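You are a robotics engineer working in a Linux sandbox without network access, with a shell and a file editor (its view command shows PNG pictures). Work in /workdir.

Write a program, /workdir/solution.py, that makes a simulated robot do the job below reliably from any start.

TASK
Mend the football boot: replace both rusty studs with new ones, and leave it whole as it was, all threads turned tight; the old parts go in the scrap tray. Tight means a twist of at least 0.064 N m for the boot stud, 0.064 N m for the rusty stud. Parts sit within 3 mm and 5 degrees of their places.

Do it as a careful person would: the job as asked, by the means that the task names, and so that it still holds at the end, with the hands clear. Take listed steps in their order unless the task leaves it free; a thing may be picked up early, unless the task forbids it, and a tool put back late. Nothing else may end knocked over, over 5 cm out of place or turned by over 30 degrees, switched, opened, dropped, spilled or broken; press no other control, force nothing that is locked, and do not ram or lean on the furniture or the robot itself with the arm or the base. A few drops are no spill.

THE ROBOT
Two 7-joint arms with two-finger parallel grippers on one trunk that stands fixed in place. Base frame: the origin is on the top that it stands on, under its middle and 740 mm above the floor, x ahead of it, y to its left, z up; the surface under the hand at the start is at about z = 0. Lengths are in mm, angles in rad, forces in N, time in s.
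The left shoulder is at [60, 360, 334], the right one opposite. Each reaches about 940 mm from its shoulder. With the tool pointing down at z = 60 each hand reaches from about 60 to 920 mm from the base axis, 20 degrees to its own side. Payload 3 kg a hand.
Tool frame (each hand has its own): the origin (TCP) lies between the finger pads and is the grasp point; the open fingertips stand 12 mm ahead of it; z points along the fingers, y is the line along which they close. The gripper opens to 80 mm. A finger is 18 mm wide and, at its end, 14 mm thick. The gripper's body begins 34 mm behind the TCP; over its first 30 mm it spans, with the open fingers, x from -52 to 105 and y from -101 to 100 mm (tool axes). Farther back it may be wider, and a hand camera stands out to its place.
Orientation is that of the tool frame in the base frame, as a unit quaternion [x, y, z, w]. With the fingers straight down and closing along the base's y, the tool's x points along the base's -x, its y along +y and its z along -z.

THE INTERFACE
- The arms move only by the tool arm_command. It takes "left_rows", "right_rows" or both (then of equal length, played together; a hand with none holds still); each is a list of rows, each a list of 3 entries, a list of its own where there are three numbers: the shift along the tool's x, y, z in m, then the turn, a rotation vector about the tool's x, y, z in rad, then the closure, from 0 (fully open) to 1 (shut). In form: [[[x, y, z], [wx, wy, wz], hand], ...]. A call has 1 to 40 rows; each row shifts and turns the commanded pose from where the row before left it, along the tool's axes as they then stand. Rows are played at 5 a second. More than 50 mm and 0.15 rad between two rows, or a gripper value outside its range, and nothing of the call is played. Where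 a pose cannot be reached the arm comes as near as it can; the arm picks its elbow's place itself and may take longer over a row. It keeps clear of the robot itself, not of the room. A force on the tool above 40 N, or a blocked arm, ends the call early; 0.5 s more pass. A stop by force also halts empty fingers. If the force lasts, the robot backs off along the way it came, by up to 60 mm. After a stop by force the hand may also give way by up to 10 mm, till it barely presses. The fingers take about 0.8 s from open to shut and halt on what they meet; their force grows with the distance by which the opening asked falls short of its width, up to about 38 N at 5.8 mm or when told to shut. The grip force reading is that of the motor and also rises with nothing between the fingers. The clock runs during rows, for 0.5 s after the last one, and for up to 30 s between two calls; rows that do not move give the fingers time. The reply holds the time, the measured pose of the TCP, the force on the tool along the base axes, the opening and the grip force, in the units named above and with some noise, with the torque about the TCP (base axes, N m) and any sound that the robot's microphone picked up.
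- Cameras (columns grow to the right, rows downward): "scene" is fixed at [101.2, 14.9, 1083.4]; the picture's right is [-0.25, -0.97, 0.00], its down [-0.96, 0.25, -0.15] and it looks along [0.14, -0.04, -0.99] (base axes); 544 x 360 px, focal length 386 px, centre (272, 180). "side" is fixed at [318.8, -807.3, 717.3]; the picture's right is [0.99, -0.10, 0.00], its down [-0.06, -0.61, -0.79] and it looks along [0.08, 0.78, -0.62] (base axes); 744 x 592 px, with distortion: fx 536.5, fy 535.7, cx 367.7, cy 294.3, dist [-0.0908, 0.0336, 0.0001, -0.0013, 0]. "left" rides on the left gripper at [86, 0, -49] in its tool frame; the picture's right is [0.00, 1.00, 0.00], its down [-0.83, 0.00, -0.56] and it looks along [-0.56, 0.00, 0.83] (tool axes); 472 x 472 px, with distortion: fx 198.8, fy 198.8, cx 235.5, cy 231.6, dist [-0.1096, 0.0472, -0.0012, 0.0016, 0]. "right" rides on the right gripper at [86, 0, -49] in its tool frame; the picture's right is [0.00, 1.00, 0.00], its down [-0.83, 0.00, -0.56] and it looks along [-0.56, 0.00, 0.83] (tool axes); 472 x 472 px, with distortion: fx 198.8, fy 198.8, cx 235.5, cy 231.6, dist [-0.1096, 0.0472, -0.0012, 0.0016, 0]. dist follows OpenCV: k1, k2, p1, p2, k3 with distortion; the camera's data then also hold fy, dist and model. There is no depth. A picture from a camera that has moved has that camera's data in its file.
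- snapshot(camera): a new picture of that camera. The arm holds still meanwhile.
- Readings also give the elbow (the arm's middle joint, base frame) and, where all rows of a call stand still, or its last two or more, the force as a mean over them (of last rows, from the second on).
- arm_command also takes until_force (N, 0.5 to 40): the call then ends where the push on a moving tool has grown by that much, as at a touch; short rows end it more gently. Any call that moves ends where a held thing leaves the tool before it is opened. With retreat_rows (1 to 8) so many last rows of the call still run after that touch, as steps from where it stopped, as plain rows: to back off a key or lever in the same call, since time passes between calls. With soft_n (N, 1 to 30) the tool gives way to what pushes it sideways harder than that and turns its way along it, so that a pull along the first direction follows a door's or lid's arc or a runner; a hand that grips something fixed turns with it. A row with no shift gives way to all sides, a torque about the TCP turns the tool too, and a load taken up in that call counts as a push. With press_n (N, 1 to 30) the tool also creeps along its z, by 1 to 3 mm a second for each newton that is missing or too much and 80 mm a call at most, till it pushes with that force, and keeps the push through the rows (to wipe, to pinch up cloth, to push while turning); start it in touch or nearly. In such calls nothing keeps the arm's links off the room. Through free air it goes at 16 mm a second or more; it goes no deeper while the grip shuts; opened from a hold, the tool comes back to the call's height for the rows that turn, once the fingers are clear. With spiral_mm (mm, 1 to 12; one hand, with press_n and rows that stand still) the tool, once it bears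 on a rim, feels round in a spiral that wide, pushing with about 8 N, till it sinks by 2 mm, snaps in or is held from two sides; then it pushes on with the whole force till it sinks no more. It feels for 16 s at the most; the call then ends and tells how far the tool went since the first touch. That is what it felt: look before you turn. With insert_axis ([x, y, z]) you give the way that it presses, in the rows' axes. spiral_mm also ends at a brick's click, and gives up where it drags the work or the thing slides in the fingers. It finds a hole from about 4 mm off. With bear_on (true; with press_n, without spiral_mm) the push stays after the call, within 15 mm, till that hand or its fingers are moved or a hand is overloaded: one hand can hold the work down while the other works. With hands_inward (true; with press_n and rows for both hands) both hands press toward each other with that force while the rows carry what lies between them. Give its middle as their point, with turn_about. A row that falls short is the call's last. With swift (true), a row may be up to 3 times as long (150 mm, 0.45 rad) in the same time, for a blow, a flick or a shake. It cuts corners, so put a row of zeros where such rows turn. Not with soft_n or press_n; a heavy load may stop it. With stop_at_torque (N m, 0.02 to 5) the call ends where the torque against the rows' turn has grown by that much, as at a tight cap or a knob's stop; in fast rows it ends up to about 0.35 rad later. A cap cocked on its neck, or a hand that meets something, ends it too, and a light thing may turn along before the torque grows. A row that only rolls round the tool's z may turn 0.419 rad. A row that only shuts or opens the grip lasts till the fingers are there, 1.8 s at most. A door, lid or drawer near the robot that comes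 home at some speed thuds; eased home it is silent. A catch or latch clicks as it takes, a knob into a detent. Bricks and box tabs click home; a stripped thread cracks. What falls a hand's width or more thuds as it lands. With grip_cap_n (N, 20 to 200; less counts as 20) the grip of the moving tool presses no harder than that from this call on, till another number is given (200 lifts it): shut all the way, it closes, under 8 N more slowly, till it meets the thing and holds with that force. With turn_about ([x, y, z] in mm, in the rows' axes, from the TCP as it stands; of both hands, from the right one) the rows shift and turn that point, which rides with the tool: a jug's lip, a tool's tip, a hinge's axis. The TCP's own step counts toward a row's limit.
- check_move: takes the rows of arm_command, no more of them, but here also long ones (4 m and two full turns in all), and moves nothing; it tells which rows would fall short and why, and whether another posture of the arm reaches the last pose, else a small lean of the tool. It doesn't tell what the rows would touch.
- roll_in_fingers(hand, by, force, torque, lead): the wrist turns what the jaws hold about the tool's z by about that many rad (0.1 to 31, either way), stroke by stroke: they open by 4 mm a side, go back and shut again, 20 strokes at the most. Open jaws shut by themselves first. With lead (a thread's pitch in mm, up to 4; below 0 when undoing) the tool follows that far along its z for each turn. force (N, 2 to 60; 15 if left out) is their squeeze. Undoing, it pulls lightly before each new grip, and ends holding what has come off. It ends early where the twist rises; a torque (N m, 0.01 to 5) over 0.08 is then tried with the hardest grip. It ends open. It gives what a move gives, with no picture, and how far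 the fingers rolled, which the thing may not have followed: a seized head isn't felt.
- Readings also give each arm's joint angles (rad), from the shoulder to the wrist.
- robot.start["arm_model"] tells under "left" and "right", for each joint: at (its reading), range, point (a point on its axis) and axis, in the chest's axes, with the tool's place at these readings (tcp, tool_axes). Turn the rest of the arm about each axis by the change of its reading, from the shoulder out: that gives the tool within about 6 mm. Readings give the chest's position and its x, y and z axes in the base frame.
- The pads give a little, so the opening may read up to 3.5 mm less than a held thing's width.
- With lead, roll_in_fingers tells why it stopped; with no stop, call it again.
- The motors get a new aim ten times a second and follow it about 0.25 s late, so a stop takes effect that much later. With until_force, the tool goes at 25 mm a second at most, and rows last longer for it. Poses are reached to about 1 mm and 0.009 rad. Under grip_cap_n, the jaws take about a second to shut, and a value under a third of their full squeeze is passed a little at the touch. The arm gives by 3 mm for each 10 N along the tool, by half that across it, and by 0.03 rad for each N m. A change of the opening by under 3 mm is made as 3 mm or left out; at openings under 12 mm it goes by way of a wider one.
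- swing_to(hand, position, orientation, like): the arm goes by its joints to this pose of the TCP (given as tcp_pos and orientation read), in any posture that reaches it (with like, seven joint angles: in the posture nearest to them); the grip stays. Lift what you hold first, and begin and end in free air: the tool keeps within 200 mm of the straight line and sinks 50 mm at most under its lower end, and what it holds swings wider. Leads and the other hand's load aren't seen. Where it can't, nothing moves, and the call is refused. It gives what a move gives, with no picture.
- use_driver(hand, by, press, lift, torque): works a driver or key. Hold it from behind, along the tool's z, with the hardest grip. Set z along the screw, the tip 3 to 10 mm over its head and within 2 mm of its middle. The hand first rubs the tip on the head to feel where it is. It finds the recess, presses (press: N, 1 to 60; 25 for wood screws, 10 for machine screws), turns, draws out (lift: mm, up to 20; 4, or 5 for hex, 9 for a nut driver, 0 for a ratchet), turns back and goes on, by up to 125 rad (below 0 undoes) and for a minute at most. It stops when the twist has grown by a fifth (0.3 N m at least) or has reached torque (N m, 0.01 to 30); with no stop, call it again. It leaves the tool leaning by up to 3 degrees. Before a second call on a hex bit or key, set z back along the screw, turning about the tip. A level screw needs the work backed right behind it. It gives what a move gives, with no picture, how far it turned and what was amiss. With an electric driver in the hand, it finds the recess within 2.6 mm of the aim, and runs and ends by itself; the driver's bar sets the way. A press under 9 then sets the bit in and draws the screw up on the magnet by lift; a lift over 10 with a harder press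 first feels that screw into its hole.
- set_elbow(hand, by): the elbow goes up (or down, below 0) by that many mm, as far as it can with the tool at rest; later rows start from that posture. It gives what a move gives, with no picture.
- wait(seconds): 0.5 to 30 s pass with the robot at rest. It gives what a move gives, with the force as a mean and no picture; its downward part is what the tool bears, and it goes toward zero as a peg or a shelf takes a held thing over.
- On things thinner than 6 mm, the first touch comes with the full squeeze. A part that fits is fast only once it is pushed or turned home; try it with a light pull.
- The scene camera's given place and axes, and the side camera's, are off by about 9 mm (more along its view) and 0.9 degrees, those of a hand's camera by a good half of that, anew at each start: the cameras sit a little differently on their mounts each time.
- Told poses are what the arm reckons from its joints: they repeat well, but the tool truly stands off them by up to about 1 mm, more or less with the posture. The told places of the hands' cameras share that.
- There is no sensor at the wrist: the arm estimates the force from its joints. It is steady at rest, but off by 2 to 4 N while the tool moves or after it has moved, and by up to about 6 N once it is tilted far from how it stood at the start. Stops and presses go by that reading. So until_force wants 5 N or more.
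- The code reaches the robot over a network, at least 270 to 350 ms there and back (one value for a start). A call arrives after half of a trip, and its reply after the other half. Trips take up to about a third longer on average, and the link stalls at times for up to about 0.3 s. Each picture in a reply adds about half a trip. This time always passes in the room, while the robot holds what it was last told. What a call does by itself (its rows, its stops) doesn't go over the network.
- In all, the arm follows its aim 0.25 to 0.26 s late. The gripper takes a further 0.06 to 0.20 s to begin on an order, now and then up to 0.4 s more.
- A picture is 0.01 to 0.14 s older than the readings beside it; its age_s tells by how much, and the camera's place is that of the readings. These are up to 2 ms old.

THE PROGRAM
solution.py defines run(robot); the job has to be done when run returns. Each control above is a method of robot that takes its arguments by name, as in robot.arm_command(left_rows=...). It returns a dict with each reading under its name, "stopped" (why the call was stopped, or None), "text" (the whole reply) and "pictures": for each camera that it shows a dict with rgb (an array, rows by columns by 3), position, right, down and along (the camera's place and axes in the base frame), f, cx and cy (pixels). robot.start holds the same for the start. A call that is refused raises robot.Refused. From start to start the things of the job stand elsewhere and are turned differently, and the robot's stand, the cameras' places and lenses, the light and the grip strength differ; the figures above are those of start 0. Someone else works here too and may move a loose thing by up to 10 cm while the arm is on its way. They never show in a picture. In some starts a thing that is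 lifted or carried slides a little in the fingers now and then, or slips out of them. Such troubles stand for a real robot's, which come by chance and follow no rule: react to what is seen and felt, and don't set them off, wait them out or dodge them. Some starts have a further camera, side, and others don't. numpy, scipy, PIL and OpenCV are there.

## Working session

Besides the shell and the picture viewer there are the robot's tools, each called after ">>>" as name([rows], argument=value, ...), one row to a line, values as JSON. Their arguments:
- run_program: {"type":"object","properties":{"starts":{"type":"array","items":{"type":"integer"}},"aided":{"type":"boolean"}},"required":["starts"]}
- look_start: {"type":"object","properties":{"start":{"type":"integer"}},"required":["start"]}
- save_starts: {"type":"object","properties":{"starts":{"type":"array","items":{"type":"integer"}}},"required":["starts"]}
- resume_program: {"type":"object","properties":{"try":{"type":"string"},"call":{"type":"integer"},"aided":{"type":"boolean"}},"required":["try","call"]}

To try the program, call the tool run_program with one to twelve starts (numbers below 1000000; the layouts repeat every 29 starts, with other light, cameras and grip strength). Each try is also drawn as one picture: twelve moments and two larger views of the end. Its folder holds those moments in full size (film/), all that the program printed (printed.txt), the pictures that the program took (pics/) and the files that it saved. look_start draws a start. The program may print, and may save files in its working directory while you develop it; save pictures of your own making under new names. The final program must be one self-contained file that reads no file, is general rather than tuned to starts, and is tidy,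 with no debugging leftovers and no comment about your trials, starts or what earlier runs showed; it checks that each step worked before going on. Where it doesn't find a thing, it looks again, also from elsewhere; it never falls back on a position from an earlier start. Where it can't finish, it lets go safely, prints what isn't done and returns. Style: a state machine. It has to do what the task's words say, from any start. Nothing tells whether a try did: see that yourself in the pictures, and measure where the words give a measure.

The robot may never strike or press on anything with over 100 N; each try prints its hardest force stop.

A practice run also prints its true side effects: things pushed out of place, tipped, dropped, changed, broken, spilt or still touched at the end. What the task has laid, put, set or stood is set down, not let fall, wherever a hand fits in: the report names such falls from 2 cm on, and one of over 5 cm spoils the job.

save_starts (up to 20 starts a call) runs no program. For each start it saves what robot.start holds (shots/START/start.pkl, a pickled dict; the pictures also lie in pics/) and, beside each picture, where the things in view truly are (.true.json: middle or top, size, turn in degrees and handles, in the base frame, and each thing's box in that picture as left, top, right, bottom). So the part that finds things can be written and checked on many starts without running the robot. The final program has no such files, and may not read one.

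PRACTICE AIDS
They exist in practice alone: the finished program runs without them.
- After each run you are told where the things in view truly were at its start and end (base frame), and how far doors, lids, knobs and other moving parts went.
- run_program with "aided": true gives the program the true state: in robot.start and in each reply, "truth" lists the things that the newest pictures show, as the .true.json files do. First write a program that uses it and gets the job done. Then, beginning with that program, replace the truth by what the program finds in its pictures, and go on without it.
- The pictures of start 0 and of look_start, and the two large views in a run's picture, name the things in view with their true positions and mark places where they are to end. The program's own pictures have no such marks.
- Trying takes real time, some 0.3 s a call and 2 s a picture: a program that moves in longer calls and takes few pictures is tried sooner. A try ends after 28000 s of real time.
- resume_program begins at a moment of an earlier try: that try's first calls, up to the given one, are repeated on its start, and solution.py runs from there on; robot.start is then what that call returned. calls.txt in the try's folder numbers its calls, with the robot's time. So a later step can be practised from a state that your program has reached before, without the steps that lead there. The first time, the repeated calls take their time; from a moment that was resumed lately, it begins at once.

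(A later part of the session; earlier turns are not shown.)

```bash
cd /workdir; cat src/a_head.py src/b_arm.py
```

```text
"""Mend a football boot: the rusty studs go into the scrap tray, new ones are screwed in.

Lengths are in mm, angles in rad unless a name says degrees, all in the base frame.
A pose is a pair (position, 3 x 3 matrix whose columns are the axes).
"""
from dataclasses import dataclass, field
from itertools import product

import cv2
import numpy as np
from scipy import ndimage, optimize
from scipy.spatial.transform import Rotation

HANDS = ("right", "left")
UP = np.array([0.0, 0.0, 1.0])


class Trouble(Exception):
    """A step did not work out."""


# ---------------------------------------------------------------- geometry

def norm(v):
    return np.linalg.norm(v, axis=-1)


def unit(v):
    v = np.asarray(v, float)
    return v / norm(v)[..., None]


def heading(angle):
    return np.array([np.cos(angle), np.sin(angle), 0.0])


def bearing(v):
    return np.arctan2(v[1], v[0])


def turn(axis, angle):
    """Rotation matrices about the x (0), y (1) or z (2) axis."""
    i, j = (axis + 1) % 3, (axis + 2) % 3
    m = np.zeros(np.shape(angle) + (3, 3))
    m[..., axis, axis] = 1
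    m[..., i, i] = m[..., j, j] = np.cos(angle)
    m[..., j, i] = np.sin(angle)
    m[..., i, j] = -np.sin(angle)
    return m


def tool_axes(yaw, tilt_deg=0.0, lean_deg=0.0):
    """Fingers down with the camera toward yaw; a tilt lifts the camera, a lean lifts a finger."""
    return turn(2, yaw) @ turn(0, np.radians(lean_deg)) @ turn(1, -np.radians(tilt_deg)) @ np.diag([1.0, -1.0, -1.0])


def grid(*ranges):
    return np.array(list(product(*ranges)), float)


# ---------------------------------------------------------------- the arms
# The left arm is the mirror image of the right one, with the same joint readings.

MIRROR = {"right": np.array([1.0, 1.0, 1.0]), "left": np.array([1.0, -1.0, 1.0])}
SHOULDER = np.array([60.0, -360.0, 334.0])
TO_ELBOW, TO_WRIST, TO_TCP = np.array([[82.5, 0, 316], [-82.5, 0, 384], [-88, 0, 207]])
JOINT_LOW = np.array([-2.862, -1.727, -2.862, 0.105, -2.862, -0.575, -3.647])
JOINT_HIGH = np.array([2.862, 1.727, 2.862, 3.036, 2.862, 3.124, 2.076])
# Resting postures, high over the bench; they differ in where the bulges of the shoulder point.
PARKED = np.array([(a, -0.3, -a, 1.65, 0.0, 1.6, -0.78) for a in (0.0, 0.75, 1.5, -0.75)])

# Balls that cover the links: link, centre in the link's frame, radius.
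LINK_BALLS = np.array([
    (0, 0, -80, 0, 58), (0, 0, -30, 0, 60), (0, 0, -10, -60, 60), (0, 0, 0, -110, 60), (0, 0, 0, -170, 58),
    (1, 0, 30, 0, 60), (1, 0, 80, 0, 58), (1, 0, 20, 60, 62), (1, 0, 0, 115, 62), (1, 0, 0, 170, 60),
    (2, 0, 0, 216, 60), (2, 25, 15, 265, 58), (2, 80, 65, 316, 56), (2, 80, 20, 316, 56),
    (3, 0, -20, 0, 56), (3, 0, -65, 0, 56), (3, -55, -15, 50, 58), (3, -80, 0, 100, 60),
    (4, 0, 0, -225, 60), (4, 0, 45, -180, 52), (4, 0, 75, -140, 38), (4, 0, 85, -100, 38),
    (4, 0, 90, -55, 42), (4, 0, 80, 0, 52), (4, 0, 50, 0, 55),
    (5, 0, 0, 0, 56), (5, -45, 0, -5, 55), (5, -88, 0, -35, 50), (5, -88, 0, 12, 48)], float)
COLUMN, FOREARM, MOVING = slice(0, 10), slice(16, 22), slice(7, None)


def link_frames(q):
    """Origins and axes of the right arm's seven links; the last one is the tool."""
    q = np.asarray(q, float)
    pos, rot = np.broadcast_to(SHOULDER, q.shape[:-1] + (3,)), np.eye(3)
    origins, axes = [], []
    for j, step in enumerate((None, None, None, TO_ELBOW, TO_WRIST, None, TO_TCP)):
        if step is not None:
            pos = pos + rot @ step
        rot = rot @ turn(1 if j % 2 else 2, q[..., j])
        origins.append(pos)
        axes.append(rot)
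    return np.stack(origins, -2), np.stack(axes, -3)


def mirrored(hand, pos, rot):
    m = MIRROR[hand]
    return pos * m, rot * m[:, None] * m


def tool_pose(hand, q):
    origins, axes = link_frames(q)
    return mirrored(hand, origins[..., 6, :], axes[..., 6, :, :])


def link_balls(hand, q):
    origins, axes = link_frames(q)
    link = LINK_BALLS[:, 0].astype(int)
    centres = origins[..., link, :] + np.einsum("...nij,nj->...ni", axes[..., link, :, :], LINK_BALLS[:, 1:4])
    return centres * MIRROR[hand]


def postures(hand, pos, rot, count=48):
    """All joint angles that give this tool pose, for a range of angles of the last joint."""
    pos, rot = mirrored(hand, pos, rot)
    q7 = np.linspace(JOINT_LOW[6], JOINT_HIGH[6], count)
    rot6 = rot @ turn(2, -q7)
    span = pos - rot6 @ TO_TCP - SHOULDER
    a, b = norm(TO_ELBOW), norm(TO_WRIST)
    found = []
    with np.errstate(invalid="ignore"):
        q4 = np.arccos((norm(span) ** 2 - a * a - b * b) / (2 * a * b)) + np.arccos(TO_ELBOW @ TO_WRIST / (a * b))
        span4 = turn(1, -q4) @ TO_ELBOW + TO_WRIST
        span6 = np.einsum("nji,nj->ni", rot6, span)
        for wrist, shoulder in product((1, -1), repeat=2):
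            q6 = np.arctan2(-span6[:, 0], span6[:, 2]) + wrist * np.arccos(span4[:, 2] / norm(span6[:, ::2]))
            span5 = np.einsum("nij,nj->ni", turn(1, q6), span6) * np.sign(span4[:, :1])
            q5 = np.arctan2(-span5[:, 1], span5[:, 0])
            rot3 = rot6 @ turn(1, -q6) @ turn(2, -q5) @ turn(1, -q4)
            q1 = np.arctan2(shoulder * rot3[:, 1, 2], shoulder * rot3[:, 0, 2])
            q2 = shoulder * np.arccos(np.clip(rot3[:, 2, 2], -1, 1))
            q3 = np.arctan2(shoulder * rot3[:, 2, 1], -shoulder * rot3[:, 2, 0])
            found.append(np.stack([q1, q2, q3, q4, q5, (q6 + 1.5) % (2 * np.pi) - 1.5, q7], -1))
    q = np.concatenate(found)
    return q[joint_room(q) > 0]


def joint_room(q):
    return np.minimum(q - JOINT_LOW, JOINT_HIGH - q).min(-1)


def follow(hand, q, pos, rot):
    """The postures that the postures q pass into when the tool moves to a pose near by, and the miss."""
    pos, rot = mirrored(hand, pos, rot)
    for _ in range(4):
        origins, axes = link_frames(q)
        hinge = np.stack([axes[:, j, :, 1 if j % 2 else 2] for j in range(7)], 1)
        jacobian = np.concatenate([np.cross(hinge, origins[:, 6:] - origins), 300 * hinge], 2)
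        twist = Rotation.from_matrix(rot @ axes[:, 6].transpose(0, 2, 1)).as_rotvec()
        miss = np.concatenate([pos - origins[:, 6], 300 * twist], 1)
        normal = jacobian.transpose(0, 2, 1) @ jacobian + 25 * np.eye(6)
        q = q + (jacobian @ np.linalg.solve(normal, miss[..., None]))[..., 0]
    return q, norm(miss)


def balls(points, radius):
    return np.column_stack([points, np.full(len(points), float(radius))])


def finger_balls(opening):
    """Balls (x, y, z, radius) that cover the two fingers, in the tool frame."""
    tip = balls(grid((-8, 0, 8), (1, 7, 13), (11, 2, -6)), 1)
    shank = balls(np.array([(x, y, z) for x in (-4, 4) for y, z in ((11, -12), (16, -21), (20, -30))]), 7)
    one = np.vstack([tip, shank]) + [0, opening / 2, 0, 0]
    return np.vstack([one, one * [1, -1, 1, 1]])


HAND_BALLS = np.vstack([
    balls(grid((-10, 10), np.linspace(-90, 90, 11), (-46,)), 12),
    balls(grid((-13, 13), np.linspace(-88, 88, 9), (-68, -97)), 16),
    balls(grid((-46,), (-13, 0, 13), (-52, -65, -78)), 6.5),
    balls(np.array([(x, y, z) for y in (-9, 9) for x, z in ((82, -65), (94, -55), (106, -69), (93, -79))]), 5),
    [(93, 0, -67, 14), (65, 0, -80, 8), (45, 0, -88, 8), (0, 0, -130, 46), (0, 0, -165, 46),
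     (0, -62, -138, 32), (0, 70, -118, 12), (0, 96, -112, 14)]])


# ---------------------------------------------------------------- obstacles

@dataclass
class Prism:
    """A box whose edges along its own z axis are rounded."""
    centre: np.ndarray
    half: tuple
    radius: float = 0.0
    axes: np.ndarray = field(default_factory=lambda: np.eye(3))

    def distance(self, points):
        d = np.abs((points - self.centre) @ self.axes) - self.half
        x, y, z = d[..., 0] + self.radius, d[..., 1] + self.radius, d[..., 2]
        side = np.hypot(np.maximum(x, 0), np.maximum(y, 0)) + np.minimum(np.maximum(x, y), 0) - self.radius
        return np.hypot(np.maximum(side, 0), np.maximum(z, 0)) + np.minimum(np.maximum(side, z), 0)


def prism(xs, ys, zs, radius=0.0, at=(0, 0, 0), axes=np.eye(3)):
    """The prism between these limits, in a frame with origin at and these axes."""
    limits = np.array([xs, ys, zs], float)
    return Prism(at + axes @ limits.mean(1), tuple(np.diff(limits)[:, 0] / 2), radius, axes)


def post(at, radius, top):
    return prism((-radius, radius), (-radius, radius), (0, top), radius, at=np.array([at[0], at[1], 0]))


ROBOT_FIXED = [
    post((0, 0), 50, 48), post((0, 0), 38, 95), prism((-100, 64), (-21, 21), (95, 101), 4),
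    prism((-21, 21), (-20, 20), (0, 1000), 15, at=np.array([-10, 0, 104]), axes=turn(1, -0.18)),
    *[part for y in (-360, 360) for part in (
        prism((-75, 128), (y - 68, y + 68), (0, 145), 60), prism((-95, 135), (y - 97, y + 97), (0, 22), 45))]]


class Room:
    """What one arm has to keep clear of: the bench, prisms, the other arm and itself."""
    NEEDED = {"fingers": 1.0, "hand": 6.0, "arm": 18.0, "robot": 12.0}

    def __init__(self, hand, prisms, other_q):
        self.hand, self.prisms, self.other_q = hand, prisms, other_q
        other = HANDS[1 - HANDS.index(hand)]
        pos, rot = tool_pose(other, other_q)
        tool = np.array([(0, y, -60, 55) for y in (-60, 0, 60)] + [(0, y, 0, 35) for y in (-35, 35)]
                        + [(85, 0, -67, 30), (0, 0, -140, 70)], float)
        self.other = np.vstack([np.column_stack([link_balls(other, other_q), LINK_BALLS[:, 4]]),
                                np.column_stack([pos + tool[:, :3] @ rot.T, tool[:, 3]])])

    @staticmethod
    def _gap(prisms, centres, radii, far=60.0):
        middle = centres.mean(-2)
        extent = (norm(centres - middle[:, None]) + radii).max(-1)
        gap = np.full(len(centres), far)
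        for p in prisms:
            near = p.distance(middle) - extent < far
            if near.any():
                gap[near] = np.minimum(gap[near], (p.distance(centres[near]) - radii).min(-1))
        return gap

    @staticmethod
    def _ball_gap(centres, radii, others, other_radii):
        square = ((centres ** 2).sum(-1)[..., None] + (others ** 2).sum(-1)[..., None, :]
                  - 2 * centres @ others.swapaxes(-1, -2))
        return (np.sqrt(np.maximum(square, 0)) - radii[:, None] - other_radii).min((-1, -2))

    def _placed(self, shape, pos, rot):
        return pos[:, None] + (shape[:, :3] * MIRROR[self.hand]) @ rot.swapaxes(-1, -2), shape[:, 3]

    def _part_room(self, part, centres, radii):
        robot = np.minimum(self._gap(ROBOT_FIXED, centres, radii),
                           self._ball_gap(centres, radii, self.other[:, :3], self.other[:, 3]))
        return np.minimum(self._gap(self.prisms, centres, radii) - self.NEEDED[part], robot - self.NEEDED["robot"])

    def tool_room(self, pos, rot, opening):
        """Clearance beyond what is needed, for many tool poses. The bench top counts only where it is too near."""
        room = np.inf
        for part, shape in (("fingers", finger_balls(opening)), ("hand", HAND_BALLS)):
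            centres, radii = self._placed(shape, pos, rot)
            above = (centres[..., 2] - radii).min(-1) - self.NEEDED[part]
            room = np.minimum(room, np.where(above < 0, above, self._part_room(part, centres, radii)))
        return room

    def arm_room(self, q):
        """Clearance of the links beyond what is needed, for many postures."""
        links, radii = link_balls(self.hand, q), LINK_BALLS[:, 4]
        hand, hand_radii = self._placed(HAND_BALLS, *tool_pose(self.hand, q))
        own = np.minimum.reduce([
            self._ball_gap(hand, hand_radii, links[:, COLUMN], radii[COLUMN]),
            self._ball_gap(links[:, -8:], radii[-8:], links[:, COLUMN], radii[COLUMN]),
            self._ball_gap(hand[:, :-5], hand_radii[:-5], links[:, FOREARM], radii[FOREARM])])
        above = (links[:, MOVING, 2] - radii[MOVING]).min(-1) - self.NEEDED["arm"]
        return np.minimum.reduce([own - self.NEEDED["robot"], above,
                                  self._part_room("arm", links[:, MOVING], radii[MOVING])])

    def air(self, q, opening):
        """How freely these postures may be passed through at speed."""
        pos, rot = tool_pose(self.hand, q)
        hand, radii = self._placed(np.vstack([finger_balls(opening), HAND_BALLS]), pos, rot)
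        above = (hand[..., 2] - radii).min(-1) - 15
        return np.minimum.reduce([self.tool_room(pos, rot, opening), above, self.arm_room(q) + 12])
```

```bash
cd /workdir; cat src/c_plan.py src/d_things.py; cat tmp/feas.py
```

```text
# ---------------------------------------------------------------- planning

FREE_AIR = 20.0
STEP = 12.0
STEPS = STEP * unit([d for d in grid((-1, 0, 1), (-1, 0, 1), (0, 1, 2)) if d.any() and tuple(d) != (0, 0, 2)])


@dataclass
class Goal:
    """A tool pose to work at; it is left along way_out for the first part of its standoff."""
    pos: np.ndarray
    rot: np.ndarray
    cost: float = 0.0
    opening: float = 30.0
    way_out: np.ndarray = field(default_factory=UP.copy)
    standoff: float = 48.0
    note: object = None


@dataclass
class Approach:
    """A path of tool poses from free air to a goal, and the posture in which to begin it."""
    room: Room
    goal: Goal
    path: list
    q: np.ndarray
    cost: float


def shortage(room, wanted):
    """A cost that grows as the room shrinks, and is infinite where there is none."""
    return np.where(room < 0, np.inf, 3 * np.clip(1 - room / wanted, 0, None) ** 2)


def strain(room, q):
    return shortage(room.arm_room(q), 35) + 1.3 * shortage(joint_room(q) - 0.05, 0.3)


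def escape(room, goal, q):
    """Steps from the goal into free air, each toward the most clearance; None if there is no way."""
    pos, rot, last = goal.pos, goal.rot, goal.way_out
    path, worst = [(pos, rot)], 0.0
    while len(path) < 28:
        gone = norm(pos - goal.pos)
        if gone > goal.standoff - 1 and room.air(q[None], goal.opening)[0] > FREE_AIR:
            return Approach(room, goal, path[::-1], q, worst + 0.02 * len(path))
        steps, rots, effort = [STEP * last], [rot], [0.0]
        if len(path) > 2:
            turns = [turn(axis, angle) @ rot for axis in range(3) for angle in (-0.07, 0.07)]
            steps = np.vstack([steps * 7, STEPS])
            rots = rots + turns + [rot] * len(STEPS)
            effort = (np.r_[0, [0.12] * 6, [0] * len(STEPS)] + 0.2 * (1 - steps @ last / STEP)
                      + 0.5 * (1 - steps[:, 2] / STEP))
        places, rots = pos + np.array(steps), np.array(rots)
        qs, miss = follow(room.hand, np.tile(q, (len(rots), 1)), places, rots)
        cost = shortage(room.tool_room(places, rots, goal.opening), 16) + strain(room, qs)
        cost[(miss > 1) | (norm(places - goal.pos) < gone + 3)] = np.inf
        best = np.argmin(cost + effort)
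        if not np.isfinite(cost[best]):
            return None
        last, pos, rot, q = unit(steps[best]), places[best], rots[best], qs[best]
        path.append((pos, rot))
        worst = max(worst, cost[best])
    return None


def footholds(room, goals, q_now, count):
    """The most promising goals that this arm can stand at, as (least cost, own cost, goal, posture)."""
    tight = np.zeros(len(goals))
    for opening in {goal.opening for goal in goals}:
        some = [i for i, goal in enumerate(goals) if goal.opening == opening]
        for batch in np.array_split(some, len(some) // 200 + 1):
            pos, rot = np.array([goals[i].pos for i in batch]), np.array([goals[i].rot for i in batch])
            tight[batch] = shortage(room.tool_room(pos, rot, opening), 16)
    found = []
    for i in np.argsort(tight + [goal.cost for goal in goals]):
        if len(found) >= count or not np.isfinite(tight[i]):
            break
        q = postures(room.hand, goals[i].pos, goals[i].rot)
        q = q[joint_room(q) > 0.06]
        if len(q):
            own = goals[i].cost + 0.25 * np.abs(q[:, 2]) + 0.1 * np.abs(q[:, 4]) + 0.1 * np.abs(q - q_now).max(-1)
            least = own + tight[i] + strain(room, q)
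            best = least.argmin()
            if np.isfinite(least[best]):
                found.append((least[best], own[best], goals[i], q[best]))
    return found


def approaches(rooms, goals, q_now, count=3):
    """The best few ways to any of the goals; rooms holds (room, extra cost), q_now each hand's posture."""
    holds = [(least + extra, own + extra, room, goal, q) for room, extra in rooms
             for least, own, goal, q in footholds(room, goals, q_now[room.hand], 40)]
    found = []
    for tried, (least, own, room, goal, q) in enumerate(sorted(holds, key=lambda hold: hold[0])):
        if len(found) >= count and (least > found[0].cost - 0.3 or tried > 15):
            break
        approach = escape(room, goal, q)
        if approach:
            approach.cost = max(least, approach.cost + own)
            found = sorted(found + [approach], key=lambda a: a.cost)
    return found


def route(room, q_from, q_to, opening):
    """Postures to pass through, joined by straight lines of the joints in free air; None if there are none."""
    def line(a, b):
        return np.linspace(a, b, int(np.abs(b - a).max() / 0.06) + 3)

    def free(a, b):
        q = line(a, b)
        needed = np.minimum(FREE_AIR, leeway + 30 * np.abs(q - q_from).max(-1))
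        return all((room.air(q[part], opening) >= needed[part]).all() for part in (slice(2, None, 5), slice(None)))

    def detour(a, b):
        if free(a, b):
            return [b]
        random = np.random.default_rng(0)
        pull, share = random.uniform(0, 0.8, (400, 1)), random.uniform(0.1, 0.9, (400, 1))
        vias = (a + share * (b - a)) * (1 - pull) + pull * PARKED[0] + random.normal(0, 0.25, (400, 7))
        vias = vias[joint_room(vias) > 0.15]
        vias = vias[room.air(vias, opening) > FREE_AIR + 10]
        vias = vias[np.argsort(norm(vias - a) + norm(vias - b))[:60]]
        return next(([via, b] for via in vias if free(a, via) and free(via, b)), None)

    def split(a, b):
        """Pieces so short that the tool stays near the straight line in each."""
        pos = tool_pose(room.hand, line(a, b))[0]
        bulge = norm(pos - np.linspace(pos[0], pos[-1], len(pos))).max()
        if bulge < 90 and pos[:, 2].min() > min(pos[0, 2], pos[-1, 2]) - 25:
            return [b]
        return split(a, (a + b) / 2) + split((a + b) / 2, b)

    leeway = room.air(q_from[None], opening)[0] - 3
    path = detour(q_from, q_to)
    if path is None:
        first, second = detour(q_from, PARKED[0]), detour(PARKED[0], q_to)
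        if first is None or second is None:
            return None
        path = first + second
    return [q for a, b in zip([q_from] + path, path) for q in split(a, b)]


# ---------------------------------------------------------------- the things of the job

# A stud's frame: the origin is in the middle of the face that bears on the boot, z points to its tip,
# and x to a corner of its hexagon.
THREAD, HEX, HEAD = 6.0, 8.0, 19.0
FLATS, CORNERS, THREAD_RADIUS, CONE_RADII = 16.0, 18.5, 2.5, (7.6, 4.0)

# The boot's frame: the origin is on the bench under its middle, x points to the heel.
SOLE_Z, SEAT_Z, PLATE_Z = 136.0, 143.2, 12.0
SEATS = np.array([(-74, -30), (-74, 30), (-18, -30), (-18, 31), (108, -20), (108, 20)], float)
BLOCK_SIZE, BLOCK_Z = 95.0, 16.0
TRAY_SIZE, TRAY_FLOOR_Z, TRAY_RIM_Z = (124.0, 94.0), 4.0, 28.0
LEAFLET_WIDTH, LEAFLET_DEPTH, LEAFLET_Z = 420.0, 193.0, 265.0


@dataclass
class Place:
    """Where a thing stands on the bench, and how it is turned."""
    pos: np.ndarray
    yaw: float

    @property
    def axes(self):
        return turn(2, self.yaw)

    def point(self, x, y, z=0.0):
        return self.pos + self.axes @ np.array([x, y, z], float)

    def prism(self, xs, ys, zs, radius=0.0):
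        return prism(xs, ys, zs, radius, self.pos, self.axes)


@dataclass
class Stud:
    pos: np.ndarray
    rot: np.ndarray
    rusty: bool = False

    @property
    def axis(self):
        return self.rot[:, 2]

    @property
    def middle(self):
        return self.pos + self.axis * (HEAD - THREAD) / 2

    def prism(self):
        return prism((-9.3, 9.3), (-9.3, 9.3), (-THREAD, HEAD), 9.3, self.pos, self.rot)


def boot_prisms(boot):
    return [boot.prism((-137, 30), (-52, 52), (58, SOLE_Z + 1), 48),
            boot.prism((-10, 139), (-42, 42), (42, SOLE_Z + 1), 36),
            boot.prism((26, 54), (-48, 48), (0, SOLE_Z + 3)),
            boot.prism((50, 115), (-25, 25), (0, 60), 20),
            boot.prism((-57, 137), (-58, 58), (0, PLATE_Z))]


def block_prisms(block):
    half = BLOCK_SIZE / 2
    return [block.prism((-half, half), (-half, half), (0, BLOCK_Z))]


def tray_prisms(tray):
    a, b = np.array(TRAY_SIZE) / 2 + 4
    return [tray.prism(xs, ys, (0, TRAY_RIM_Z)) for s in (-1, 1) for xs, ys in (
        (sorted((s * a, s * (a - 9))), (-b, b)), ((-a, a), sorted((s * b, s * (b - 9)))))]


def leaflet_prisms(leaflet):
    """The leaflet's place is the middle of its lower edge; it leans back along x."""
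    half = LEAFLET_WIDTH / 2 + 15
    slope = leaflet.axes @ turn(1, -np.arctan2(LEAFLET_Z, LEAFLET_DEPTH))
    return [prism((-5, np.hypot(LEAFLET_Z, LEAFLET_DEPTH) + 5), (-half, half), (-200, 12), 0, leaflet.pos, slope)]


def wall_prisms(back, front, right, left):
    """The arms stay over the bench, since a wall may stand at any of its edges but the one behind the robot."""
    wide, high = (-2000, 2000), (0, 2000)
    return [prism((front, 2000), wide, high), prism((-2000, min(back, -330)), wide, high),
            prism(wide, (left, 2000), high), prism(wide, (-2000, right), high)]


# ---------------------------------------------------------------- grasps and views

CAMERA_AT = np.array([86.0, 0.0, -49.0])
TIP_AHEAD, FINGER_HALF = 12.0, 9.0
YAWS = np.radians(np.arange(0, 360, 15))


def tip_drop(rot, opening):
    """How far the lowest corner of the fingers lies under the TCP."""
    return -(rot[2, 2] * TIP_AHEAD) + abs(rot[2, 0]) * FINGER_HALF + abs(rot[2, 1]) * (opening / 2 + 14)


def ways_out(rot):
    back = -rot[:, 2]
    return [(UP, 0.0)] if back[2] > 0.99 else [(UP, 0.0), (back, 0.2)]


def fitting_grasps(stud, floor):
    """Grasps of a lying stud by its hexagon that leave the thread free and the camera in line with its tip."""
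    goals = []
    for tilt, cost in ((30, 0.0), (22, 1.0)):
        rot = tool_axes(bearing(stud.axis), -tilt)
        lead = TIP_AHEAD * np.sin(np.radians(tilt)) + FINGER_HALF * np.cos(np.radians(tilt))
        pos = stud.pos + stud.axis * (lead - 1.0)
        pos[2] = floor + 1.5 + tip_drop(rot, 0)
        goals += [Goal(pos, rot, cost + extra, 30.0, way) for way, extra in ways_out(rot)]
    return goals


def fetching_grasps(stud, floor):
    """Any grasps by which a loose stud can be taken elsewhere. Across its hexagon is best; where room is
    short the hand stands off to a side, and a finger sweeps the stud to the middle."""
    goals = []
    lying = abs(stud.axis[2]) < 0.7
    for angle, tilt, lean, aside in product(YAWS, (0, 10, -10, 20, -20, -28, 33, 45), (0, 7, -7), (0, 20, -20)):
        if aside and lean:
            continue
        across = abs(np.sin(angle)) if lying else 0.0
        opening = (28.0 if across < 0.4 else 35.0) + 2 * abs(aside)
        rot = tool_axes(bearing(stud.axis if lying else stud.rot[:, 0]) + angle, tilt, lean)
        pos = stud.middle - 5 * rot[:, 2] + aside * rot[:, 1]
        pos[2] = floor + 1.5 + tip_drop(rot, opening)
        cost = (1.5 * across + 1.5 * abs(np.sin(2 * angle)) * lying + abs(tilt) / 60 + abs(lean) / 4
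                + abs(aside) / 12)
        goals += [Goal(pos, rot, cost + extra, opening, way) for way, extra in ways_out(rot)]
    return goals


def looks_at(target, prisms, distances):
    """Poses from which the hand camera has a clear view of the target, a little beyond the fingers."""
    goals = []
    for (rank, distance), yaw, slant, tilt in product(enumerate(distances), YAWS[::2], (0, 15, 30, -15), (30, 10, -10)):
        sight = turn(2, yaw) @ turn(1, np.radians(slant)) @ UP
        ray = target + np.arange(25, distance, 12)[:, None] * sight
        if all(p.distance(ray).min() > 8 for p in prisms):
            rot = tool_axes(yaw, tilt - slant)
            cost = 0.7 * rank + abs(slant) / 25 + (30 - tilt) / 50
            goals.append(Goal(target + distance * sight - rot @ CAMERA_AT, rot, cost, standoff=0))
    return goals


import time,pickle,json,glob,sys
exec(''.join(open(f'src/{n}.py').read() for n in('a_head','b_arm','c_plan','d_things')))
def truth(i):
    T={}
    for f in glob.glob(f'shots/{i}/pics/*.true.json'):
        for t in json.load(open(f))['things']: T[(t['name'],tuple(t.get('centre',t.get('top'))))]=t
    T=list(T.values())
    on=np.array([t['centre'] for t in T if 'stud' in t['name'] and t['centre'][2]>100]); r=np.array([t['centre'] for t in T if t['name']=='rusty stud'])
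    fl=[t for t in T if t['name']=='rusty stud'][0]['yaw']>0
    heel=r[np.argmin(r[:,1])] if fl else r[np.argmax(r[:,1])]
    yaw=-np.pi/2 if fl else np.pi/2
    boot=Place(np.array([heel[0],heel[1],0])-turn(2,yaw)@[108,20,0],yaw)
    t=[t for t in T if t['name']=='scrap'][0]; tray=Place(np.array(t['top'])*[1,1,0],np.radians(t['yaw']))
    lf=[t for t in T if t['name']=='leaflet']; leaf=None
    if lf:
        y=np.radians(lf[0]['yaw']+90); leaf=Place(np.array(lf[0]['centre'])*[1,1,0]-heading(y)*96,y)
    studs=[]
    for t in T:
        if t['name']=='boot stud' and t['centre'][2]<100:
            y=np.radians(t['yaw']); R=turn(2,y)@turn(0,np.radians(-t['tilt']))
            R=turn(2,y)@turn(0,np.radians(t['tilt']))
            studs.append(Stud(np.array(t['centre'])-R[:,2]*6.5,R))
    c=boot.pos
    walls=(c[0]-620,c[0]+300,c[1]-700,c[1]+690) if fl else (c[0]-300,c[0]+620,c[1]-690,c[1]+700)
    return boot,tray,leaf,studs,r,walls
if __name__=='__main__':
  for i in map(int,sys.argv[1:]):
    boot,tray,leaf,studs,rusty,walls=truth(i)
    base=boot_prisms(boot)+tray_prisms(tray)+(leaflet_prisms(leaf) if leaf else [])+wall_prisms(*walls)
    seats=[boot.point(*s,SEAT_Z) for s in SEATS]
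    Q={h:PARKED[0] for h in HANDS}
    def best(goals,prisms,more=True):
        a=approaches([(Room(h,prisms,PARKED[0]),0) for h in HANDS],goals,Q,1); k=''
        if more and (not a or a[0].cost>4):
            a2=approaches([(Room(h,prisms,p),.3) for h in HANDS for p in PARKED[1:]],goals,Q,1)
            if a2 and (not a or a2[0].cost<a[0].cost): a=a2; k='*'
        return '%s%.1f%s'%(a[0].room.hand[0],a[0].cost,k) if a else '---'
    t0=time.time(); out=[]
    for r in rusty[:1]:
        pr=base+[post(s,11,SEAT_Z) for s in seats]+[post(s,9,163) for s in seats if norm(s[:2]-r[:2])>10]
        out.append('put '+best([Goal(np.array([r[0],r[1],162.])+heading(y)*-6,tool_axes(y,60),opening=27) for y in YAWS],pr))
    pr=base+[post(s,11,163) for s in seats]
    for k,s in enumerate(studs):
        p2=pr+[studs[1-k].prism()]; fl=12 if s.pos[2]>19 and abs(s.axis[2])<.5 else 0
        out.append('| look '+best(looks_at(s.middle,p2+ROBOT_FIXED,(130,170,220,280)),p2,False)+' fit '+best(fitting_grasps(s,fl),p2,False)+' fetch '+best(fetching_grasps(s,fl),p2))
    print(i,' '.join(out),'%.0fs'%(time.time()-t0),flush=True)
```

```bash
cd /workdir; cat dev/base.py dev/util.py dev/kin.py dev/rect.py dev/mont.py dev/e5.py; cat tmp/f1.txt tmp/f2.txt
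```

```text
import numpy as np, pickle, cv2, time
from scipy.spatial.transform import Rotation as Rot
def unit(v):
    v=np.asarray(v,float); return v/np.linalg.norm(v)
def frame(z,x):
    z=unit(z); x=np.asarray(x,float); x=unit(x-z*(x@z)); return np.column_stack([x,np.cross(z,x),z])
def down(yaw_deg):
    a=np.radians(yaw_deg); return frame([0,0,-1],[np.cos(a),np.sin(a),0])
class Bot:
    def __init__(s,robot):
        s.r=robot; s.last=robot.start; s.n=0
        s.grip={h:1-robot.start[h+'_width']/80 if robot.start[h+'_grasp_force']<5 else 1.0 for h in('left','right')}
        s.grip={h:float(np.clip(g,0,1)) for h,g in s.grip.items()}
    def pose(s,h):
        return np.array(s.last[h+'_tcp_pos'],float),Rot.from_quat(s.last[h+'_orientation']).as_matrix()
    def call(s,name,**k):
        s.last=getattr(s.r,name)(**k); return s.last
    def rows(s,h,p,R,step=40,astep=0.13,grip=None):
        p0,R0=s.pose(h); rv=Rot.from_matrix(R0.T@R).as_rotvec(); d=np.asarray(p,float)-p0
        n=int(max(1,np.ceil(np.linalg.norm(d)/step),np.ceil(np.linalg.norm(rv)/astep)))
        if grip is not None: s.grip[h]=grip
        out=[]
        for i in range(n):
            Ri=R0@Rot.from_rotvec(rv*i/n).as_matrix()
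            out.append([(Ri.T@d/n/1000).tolist(),(rv/n).tolist(),s.grip[h]])
        return out
    def move(s,h,p,R=None,step=40,astep=0.13,grip=None,**k):
        if R is None: R=s.pose(h)[1]
        rows=s.rows(h,p,R,step,astep,grip)
        for i in range(0,len(rows),40):
            r=s.call('arm_command',**{h+'_rows':rows[i:i+40]},**k)
            if r['stopped']: break
        p1,R1=s.pose(h)
        print('move',h,np.round(p,1),'err',np.round(p1-p,1),round(Rot.from_matrix(R.T@R1).magnitude(),3),'F',r[h+'_force'],'w',r[h+'_width'],'stop',r['stopped'],'q',r[h+'_joint angles'])
        return r
    def setgrip(s,h,w,**k):
        s.grip[h]=float(np.clip(1-w/80,0,1))
        r=s.call('arm_command',**{h+'_rows':[[[0,0,0],[0,0,0],s.grip[h]]]},**k)
        print('grip',h,w,r[h+'_width'],r[h+'_grasp_force'],r[h+'_force'],r[h+'_tcp_pos'])
        return r
    def snap(s,cam,name=None):
        r=s.r.snapshot(camera=cam); s.n+=1
        pickle.dump({**s.last,**r},open(f'{name or "s%02d"%s.n}.pkl','wb'))
        return r
def campose(target,dist,look,xhint):
    """tool pose whose camera looks along look at target"""
    look=unit(look); Rc=frame(look,xhint)
    # camera axes in tool: along=(-.5624,0,.8269); up=(.8269,0,.5624)
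    Ct=frame([-.5624,0,.8269],[.8269,0,.5624])
    R=Rc@Ct.T
    return np.asarray(target,float)-look*dist-R@np.array([86,0,-49.]),R
def short(r,h='right'):
    t=[l for l in r['text'].split('\n') if not l.startswith(('left_','chest','right_','left j','right j'))]
    print('   ',t,r[h+'_tcp_pos'],'w',r[h+'_width'],r[h+'_grasp_force'],'F',r[h+'_force'],'T',r[h+'_torque'],'q7',r[h+'_joint angles'][6])
def tr(r,near=None,rad=40):
    print('   truth',[(t['name'][:5],t['centre'],t['yaw'],t['tilt'],t['foot_top_z']) for t in r['truth'] if 'stud' in t['name'] and (near is None or np.linalg.norm(np.array(t['centre'])-near)<rad)])
import numpy as np
from scipy.spatial.transform import Rotation as Rot
UPPER,FORE,BEND,WRIST,REACH=316.,384.,82.5,88.,207.
QLO=np.array([-2.86234,-1.72788,-2.86234,0.10472,-2.86234,-0.57596,-3.64774])
QHI=np.array([2.86234,1.72788,2.86234,3.03687,2.86234,3.12414,2.07694])
SH=np.array([60.,-360,334.1])
M={'right':np.array([1.,1,1]),'left':np.array([1.,-1,1])}
def rz(a):
    c,s=np.cos(a),np.sin(a); R=np.zeros(np.shape(a)+(3,3)); R[...,0,0]=R[...,1,1]=c; R[...,1,0]=s; R[...,0,1]=-s; R[...,2,2]=1; return R
def ry(a):
    c,s=np.cos(a),np.sin(a); R=np.zeros(np.shape(a)+(3,3)); R[...,0,0]=R[...,2,2]=c; R[...,0,2]=s; R[...,2,0]=-s; R[...,1,1]=1; return R
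def frames(h,q):
    q=np.asarray(q,float); Rs=[];Ps=[]
    R=np.eye(3); P=np.broadcast_to(SH,q.shape[:-1]+(3,))
    offs=[None,None,None,(BEND,0,UPPER),(-BEND,0,FORE),None,(-WRIST,0,REACH)]
    for j in range(7):
        if offs[j]: P=P+R@np.array(offs[j])
        R=R@(ry if j%2 else rz)(q[...,j]); Rs.append(R); Ps.append(P)
    m=M[h]
    return np.stack(Ps,-2)*m,np.stack(Rs,-3)*m[:,None]
def fk(h,q):
    P,R=frames(h,q); return P[...,6,:],R[...,6,:,:]*M[h]
def ik(h,p,R,n=72):
    m=M[h]; p=np.asarray(p,float)*m; R=R*m[:,None]*m
    q7=np.linspace(QLO[6],QHI[6],n)
    R6=R@rz(-q7); W=p-R6@np.array([-WRIST,0,REACH]); d=W-SH; L=np.linalg.norm(d,axis=-1)
    a,b=np.hypot(UPPER,BEND),np.hypot(FORE,BEND)
    with np.errstate(invalid='ignore'):
        q4=np.arccos((L*L-a*a-b*b)/(2*a*b))+np.arctan2(BEND,UPPER)+np.arctan2(BEND,FORE)
        d4=np.einsum('nji,j->ni',ry(q4),np.array([BEND,0,UPPER]))+np.array([-BEND,0,FORE])
        d6=np.einsum('nji,nj->ni',R6,d); out=[]
        for s in(1,-1):
            q6=np.arctan2(-d6[:,0],d6[:,2])+s*np.arccos(d4[:,2]/np.hypot(d6[:,0],d6[:,2]))
            d5=np.einsum('nij,nj->ni',ry(q6),d6)
            q5=np.arctan2(-d5[:,1]*np.sign(d4[:,0]),d5[:,0]*np.sign(d4[:,0]))
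            R3=R6@ry(-q6)@rz(-q5)@ry(-q4)
            for t in(1,-1):
                q2=t*np.arccos(np.clip(R3[:,2,2],-1,1)); q1=np.arctan2(t*R3[:,1,2],t*R3[:,0,2]); q3=np.arctan2(t*R3[:,2,1],-t*R3[:,2,0])
                out.append(np.stack([q1,q2,q3,q4,q5,(q6+1.5)%(2*np.pi)-1.5,q7],-1))
    q=np.concatenate(out); return q[((q>=QLO)&(q<=QHI)).all(1)]
LINKS=[(0,(0,-80,0),58),(0,(0,-30,0),60),(0,(0,0,-110),62),(0,(0,0,-170),60),
(1,(0,30,0),60),(1,(0,80,0),58),(1,(0,0,110),62),(1,(0,0,170),60),
(2,(0,0,216),60),(2,(20,10,260),55),(2,(80,60,316),55),(2,(80,20,316),55),
(3,(0,-20,0),55),(3,(0,-60,0),55),(3,(-80,0,95),60),(3,(-60,-10,55),58),
(4,(0,55,0),55),(4,(0,80,0),52),(4,(0,0,-225),60),(4,(0,45,-180),52),(4,(0,75,-140),38),(4,(0,85,-100),36),(4,(0,92,-55),38),
(5,(0,0,0),56),(5,(-45,0,-10),55),(5,(-85,0,-35),52),(5,(-88,0,15),50)]
def spheres(h,q):
    P,R=frames(h,q); j=[l[0] for l in LINKS]; c=np.array([l[1] for l in LINKS],float)
    return P[...,j,:]+np.einsum('...nij,nj->...ni',R[...,j,:,:],c),np.array([l[2] for l in LINKS],float)
def project(pic,X):
    Rc=np.array([pic['right'],pic['down'],pic['along']]); c=(np.asarray(X,float)-pic['position'])@Rc.T
    x,y=c[...,0]/c[...,2],c[...,1]/c[...,2]
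    k1,k2,p1,p2,k3=pic.get('dist',np.zeros(5)); r2=x*x+y*y; g=1+k1*r2+k2*r2**2+k3*r2**3
    x,y=x*g+2*p1*x*y+p2*(r2+2*x*x),y*g+p1*(r2+2*y*y)+2*p2*x*y
    return np.stack([x*pic['f']+pic['cx'],y*pic.get('fy',pic['f'])+pic['cy']],-1),c[...,2]
import numpy as np,cv2
from kin import project
def rect(pic,o,u,v,ur,vr,s=2,step=20,grid=True):
    a=np.arange(ur[0],ur[1],1/s); b=np.arange(vr[1],vr[0],-1/s)
    X=np.asarray(o,float)+a[None,:,None]*np.asarray(u)+b[:,None,None]*np.asarray(v)
    uv,z=project(pic,X); uv[z<0]=-1
    im=cv2.remap(np.ascontiguousarray(pic['rgb'][:,:,::-1]),uv[...,0].astype('f4'),uv[...,1].astype('f4'),cv2.INTER_CUBIC)
    if grid:
        ov=im.copy()
        for t in range(int(np.ceil(ur[0]/step))*step,int(ur[1]),step):
            x=int((t-ur[0])*s); cv2.line(ov,(x,0),(x,im.shape[0]),(255,255,0),1)
        for t in range(int(np.ceil(vr[0]/step))*step,int(vr[1]),step):
            y=int((vr[1]-t)*s); cv2.line(ov,(0,y),(im.shape[1],y),(255,255,0),1)
        im=cv2.addWeighted(im,.7,ov,.3,0)
        for t in range(int(np.ceil(ur[0]/step/2))*step*2,int(ur[1]),step*2):
            cv2.putText(im,str(t),(int((t-ur[0])*s)-8,im.shape[0]-4),0,.38,(0,0,255),1)
        for t in range(int(np.ceil(vr[0]/step))*step,int(vr[1]),step):
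            cv2.putText(im,str(t),(0,int((vr[1]-t)*s)+4),0,.38,(0,0,255),1)
    return im
import sys,cv2,numpy as np,pickle
def mont(ims,cols,out,labels=None):
    h=max(i.shape[0] for i in ims); w=max(i.shape[1] for i in ims)
    rows=(len(ims)+cols-1)//cols
    M=np.zeros((rows*h,cols*w,3),np.uint8)
    for k,i in enumerate(ims):
        if i.ndim==2: i=cv2.cvtColor(i,cv2.COLOR_GRAY2BGR)
        y,x=k//cols*h,k%cols*w
        M[y:y+i.shape[0],x:x+i.shape[1]]=i
        if labels: cv2.putText(M,str(labels[k]),(x+3,y+14),0,0.45,(0,0,255),1)
    cv2.imwrite(out,M)
if __name__=='__main__':
    fs=sys.argv[3:]
    mont([cv2.imread(f) for f in fs],int(sys.argv[2]),sys.argv[1],[f.split('/')[-1][:-4] for f in fs])
def run(robot):
    b=Bot(robot); h='right'
    b.move(h,[330,-100,330],down(180))
    b.move(h,[130,-100,330],down(90))
    b.move(h,[130,-100,260],down(90),step=20)
    b.snap(h)
    b.move(h,[130,-100,260],down(135)); b.snap(h)
    b.move(h,[130,-100,260],down(180)); b.snap(h)
    def chk(name,pts,step=5):
        p,R=b.pose(h); rows=[]; P=[]
        for k,(t,Rt) in enumerate(pts):
            t=np.array(t,float); n=1 if k<len(pts)-1 else int(np.linalg.norm(t-p)/step)
            rv=Rot.from_matrix(R.T@Rt).as_rotvec()
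            for i in range(n):
                rows.append([(R.T@(t-p)/n/1000).tolist(),(rv/n).tolist(),0.6]); P.append(p+(t-p)*(i+1)/n)
            p,R=t,Rt
        t=robot.check_move(right_rows=rows[:40])['text']
        import re
        m=re.search(r'\(row (\d+)',t)
        print(name,np.round(P[int(m.group(1))-1]) if m else None,re.sub(r'row [\d, ]+\(','(',t))
    chk('body to plate',[([180,0,260],down(0)),([180,0,30],down(0)),([0,0,30],down(0))])
    chk('cam to plate',[([240,0,260],down(180)),([240,0,30],down(180)),([60,0,30],down(180))])
    chk('cam low',[([240,0,260],down(180)),([240,0,14],down(180)),([60,0,14],down(180))])
    chk('cam side',[([130,-130,260],down(180)),([130,-130,14],down(180)),([130,30,14],down(180))])
    chk('cam mast',[([200,0,260],down(180)),([20,0,260],down(180))])
    chk('down on plate',[([60,0,260],down(0)),([60,0,80],down(0))])
    chk('left base',[([300,250,260],down(180)),([300,360,160],down(180)),([120,360,160],down(180))])
    chk('table',[([400,0,100],down(180)),([400,0,-50],down(180))])
    b.move(h,[330,-200,260],down(180))
    def raw(d):
        r=b.call('arm_command',right_rows=[[[d[0]/1000,d[1]/1000,d[2]/1000],[0,0,0],0]]); return np.array(r['right_tcp_pos'])
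    print('zero',[raw([0,0,0]).tolist() for i in range(2)])
    print('cycle',[raw([10*(-1)**i,0,0]).tolist() for i in range(8)])
    print('small x',[raw([.3,0,0]).tolist() for i in range(6)])
    print('small -x',[raw([-.3,0,0]).tolist() for i in range(6)])
    print('small y',[raw([0,.3,0]).tolist() for i in range(5)])
    print('small -y',[raw([0,-.3,0]).tolist() for i in range(5)])
0 put l1.9 | look r0.2 fit l1.7 fetch l0.8 | look r0.1 fit r1.1 fetch l0.5 2s
1 put r3.0* | look l0.3 fit --- fetch l2.7 | look l1.6 fit --- fetch --- 4s
2 put --- | look r1.2 fit --- fetch r6.7* | look r1.2 fit --- fetch r8.8 7s
3 put l2.1 | look l2.1 fit --- fetch --- | look r0.1 fit --- fetch r0.9 3s
4 put r1.8 | look l0.2 fit --- fetch r0.4 | look l0.2 fit l0.3 fetch l0.2 2s
5 put l1.9 | look l1.6 fit --- fetch --- | look l1.1 fit --- fetch l3.7* 6s
6 put r2.8* | look l0.6 fit --- fetch --- | look r0.1 fit l1.4 fetch l0.2 3s
7 put l1.9 | look l0.2 fit --- fetch l3.1 | look l0.2 fit l6.4 fetch l0.8 2s
8 put l2.1 | look r0.1 fit --- fetch r0.6 | look l1.6 fit --- fetch r2.3 2s
9 put l1.9 | look l1.4 fit --- fetch --- | look r0.2 fit --- fetch l2.2 4s
10 put l1.9 | look l0.3 fit l0.5 fetch l0.7 | look r0.1 fit l0.3 fetch l0.5 2s
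11 put l1.9 | look r0.1 fit l0.6 fetch l0.5 | look r0.1 fit r0.4 fetch l0.3 2s
12 put l2.1 | look l0.9 fit --- fetch --- | look l1.3 fit --- fetch r5.9 6s
13 put l1.9 | look l0.3 fit r3.0 fetch l2.2 | look l1.2 fit --- fetch l6.6 4s
14 put l2.0 | look l0.4 fit --- fetch l4.5 | look r0.1 fit r1.4 fetch l0.2 4s
15 put r1.8 | look r0.1 fit r0.5 fetch l0.2 | look l0.2 fit --- fetch l0.9 2s
16 put r1.5 | look r1.0 fit --- fetch r6.0 | look r0.2 fit --- fetch l4.3 6s
17 put r1.9 | look l0.2 fit --- fetch r4.0 | look r0.2 fit --- fetch l1.1 2s
18 put l1.9 | look r0.1 fit l0.3 fetch l0.8 | look r0.1 fit --- fetch l0.4 2s
19 put l1.9 | look l0.1 fit --- fetch r2.2 | look l1.8 fit --- fetch --- 4s
20 put l2.1 | look r0.1 fit r0.4 fetch r0.8 | look r0.8 fit --- fetch l4.9 5s
21 put l1.8 | look r0.6 fit r2.4 fetch r1.2 | look l1.0 fit --- fetch r6.2 6s
22 put l1.9 | look r0.1 fit l0.3 fetch l0.5 | look r0.1 fit r4.0 fetch l1.8 2s
23 put r1.8 | look l0.3 fit --- fetch r0.7 | look l0.2 fit --- fetch l0.3 2s
24 put l2.0 | look r0.1 fit --- fetch r2.2 | look r0.1 fit l0.4 fetch l0.7 2s
25 put r2.4 | look l0.3 fit --- fetch l4.2 | look l0.2 fit --- fetch l2.0 4s
26 put r2.8* | look l0.2 fit l1.4 fetch l0.7 | look r0.2 fit r3.2 fetch l0.5 2s
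27 put r1.8 | look l0.2 fit --- fetch l1.8 | look l0.2 fit --- fetch l1.8 2s
28 put l1.9 | look r0.2 fit --- fetch l4.1 | look r0.1 fit r0.5 fetch l0.2 4s
```

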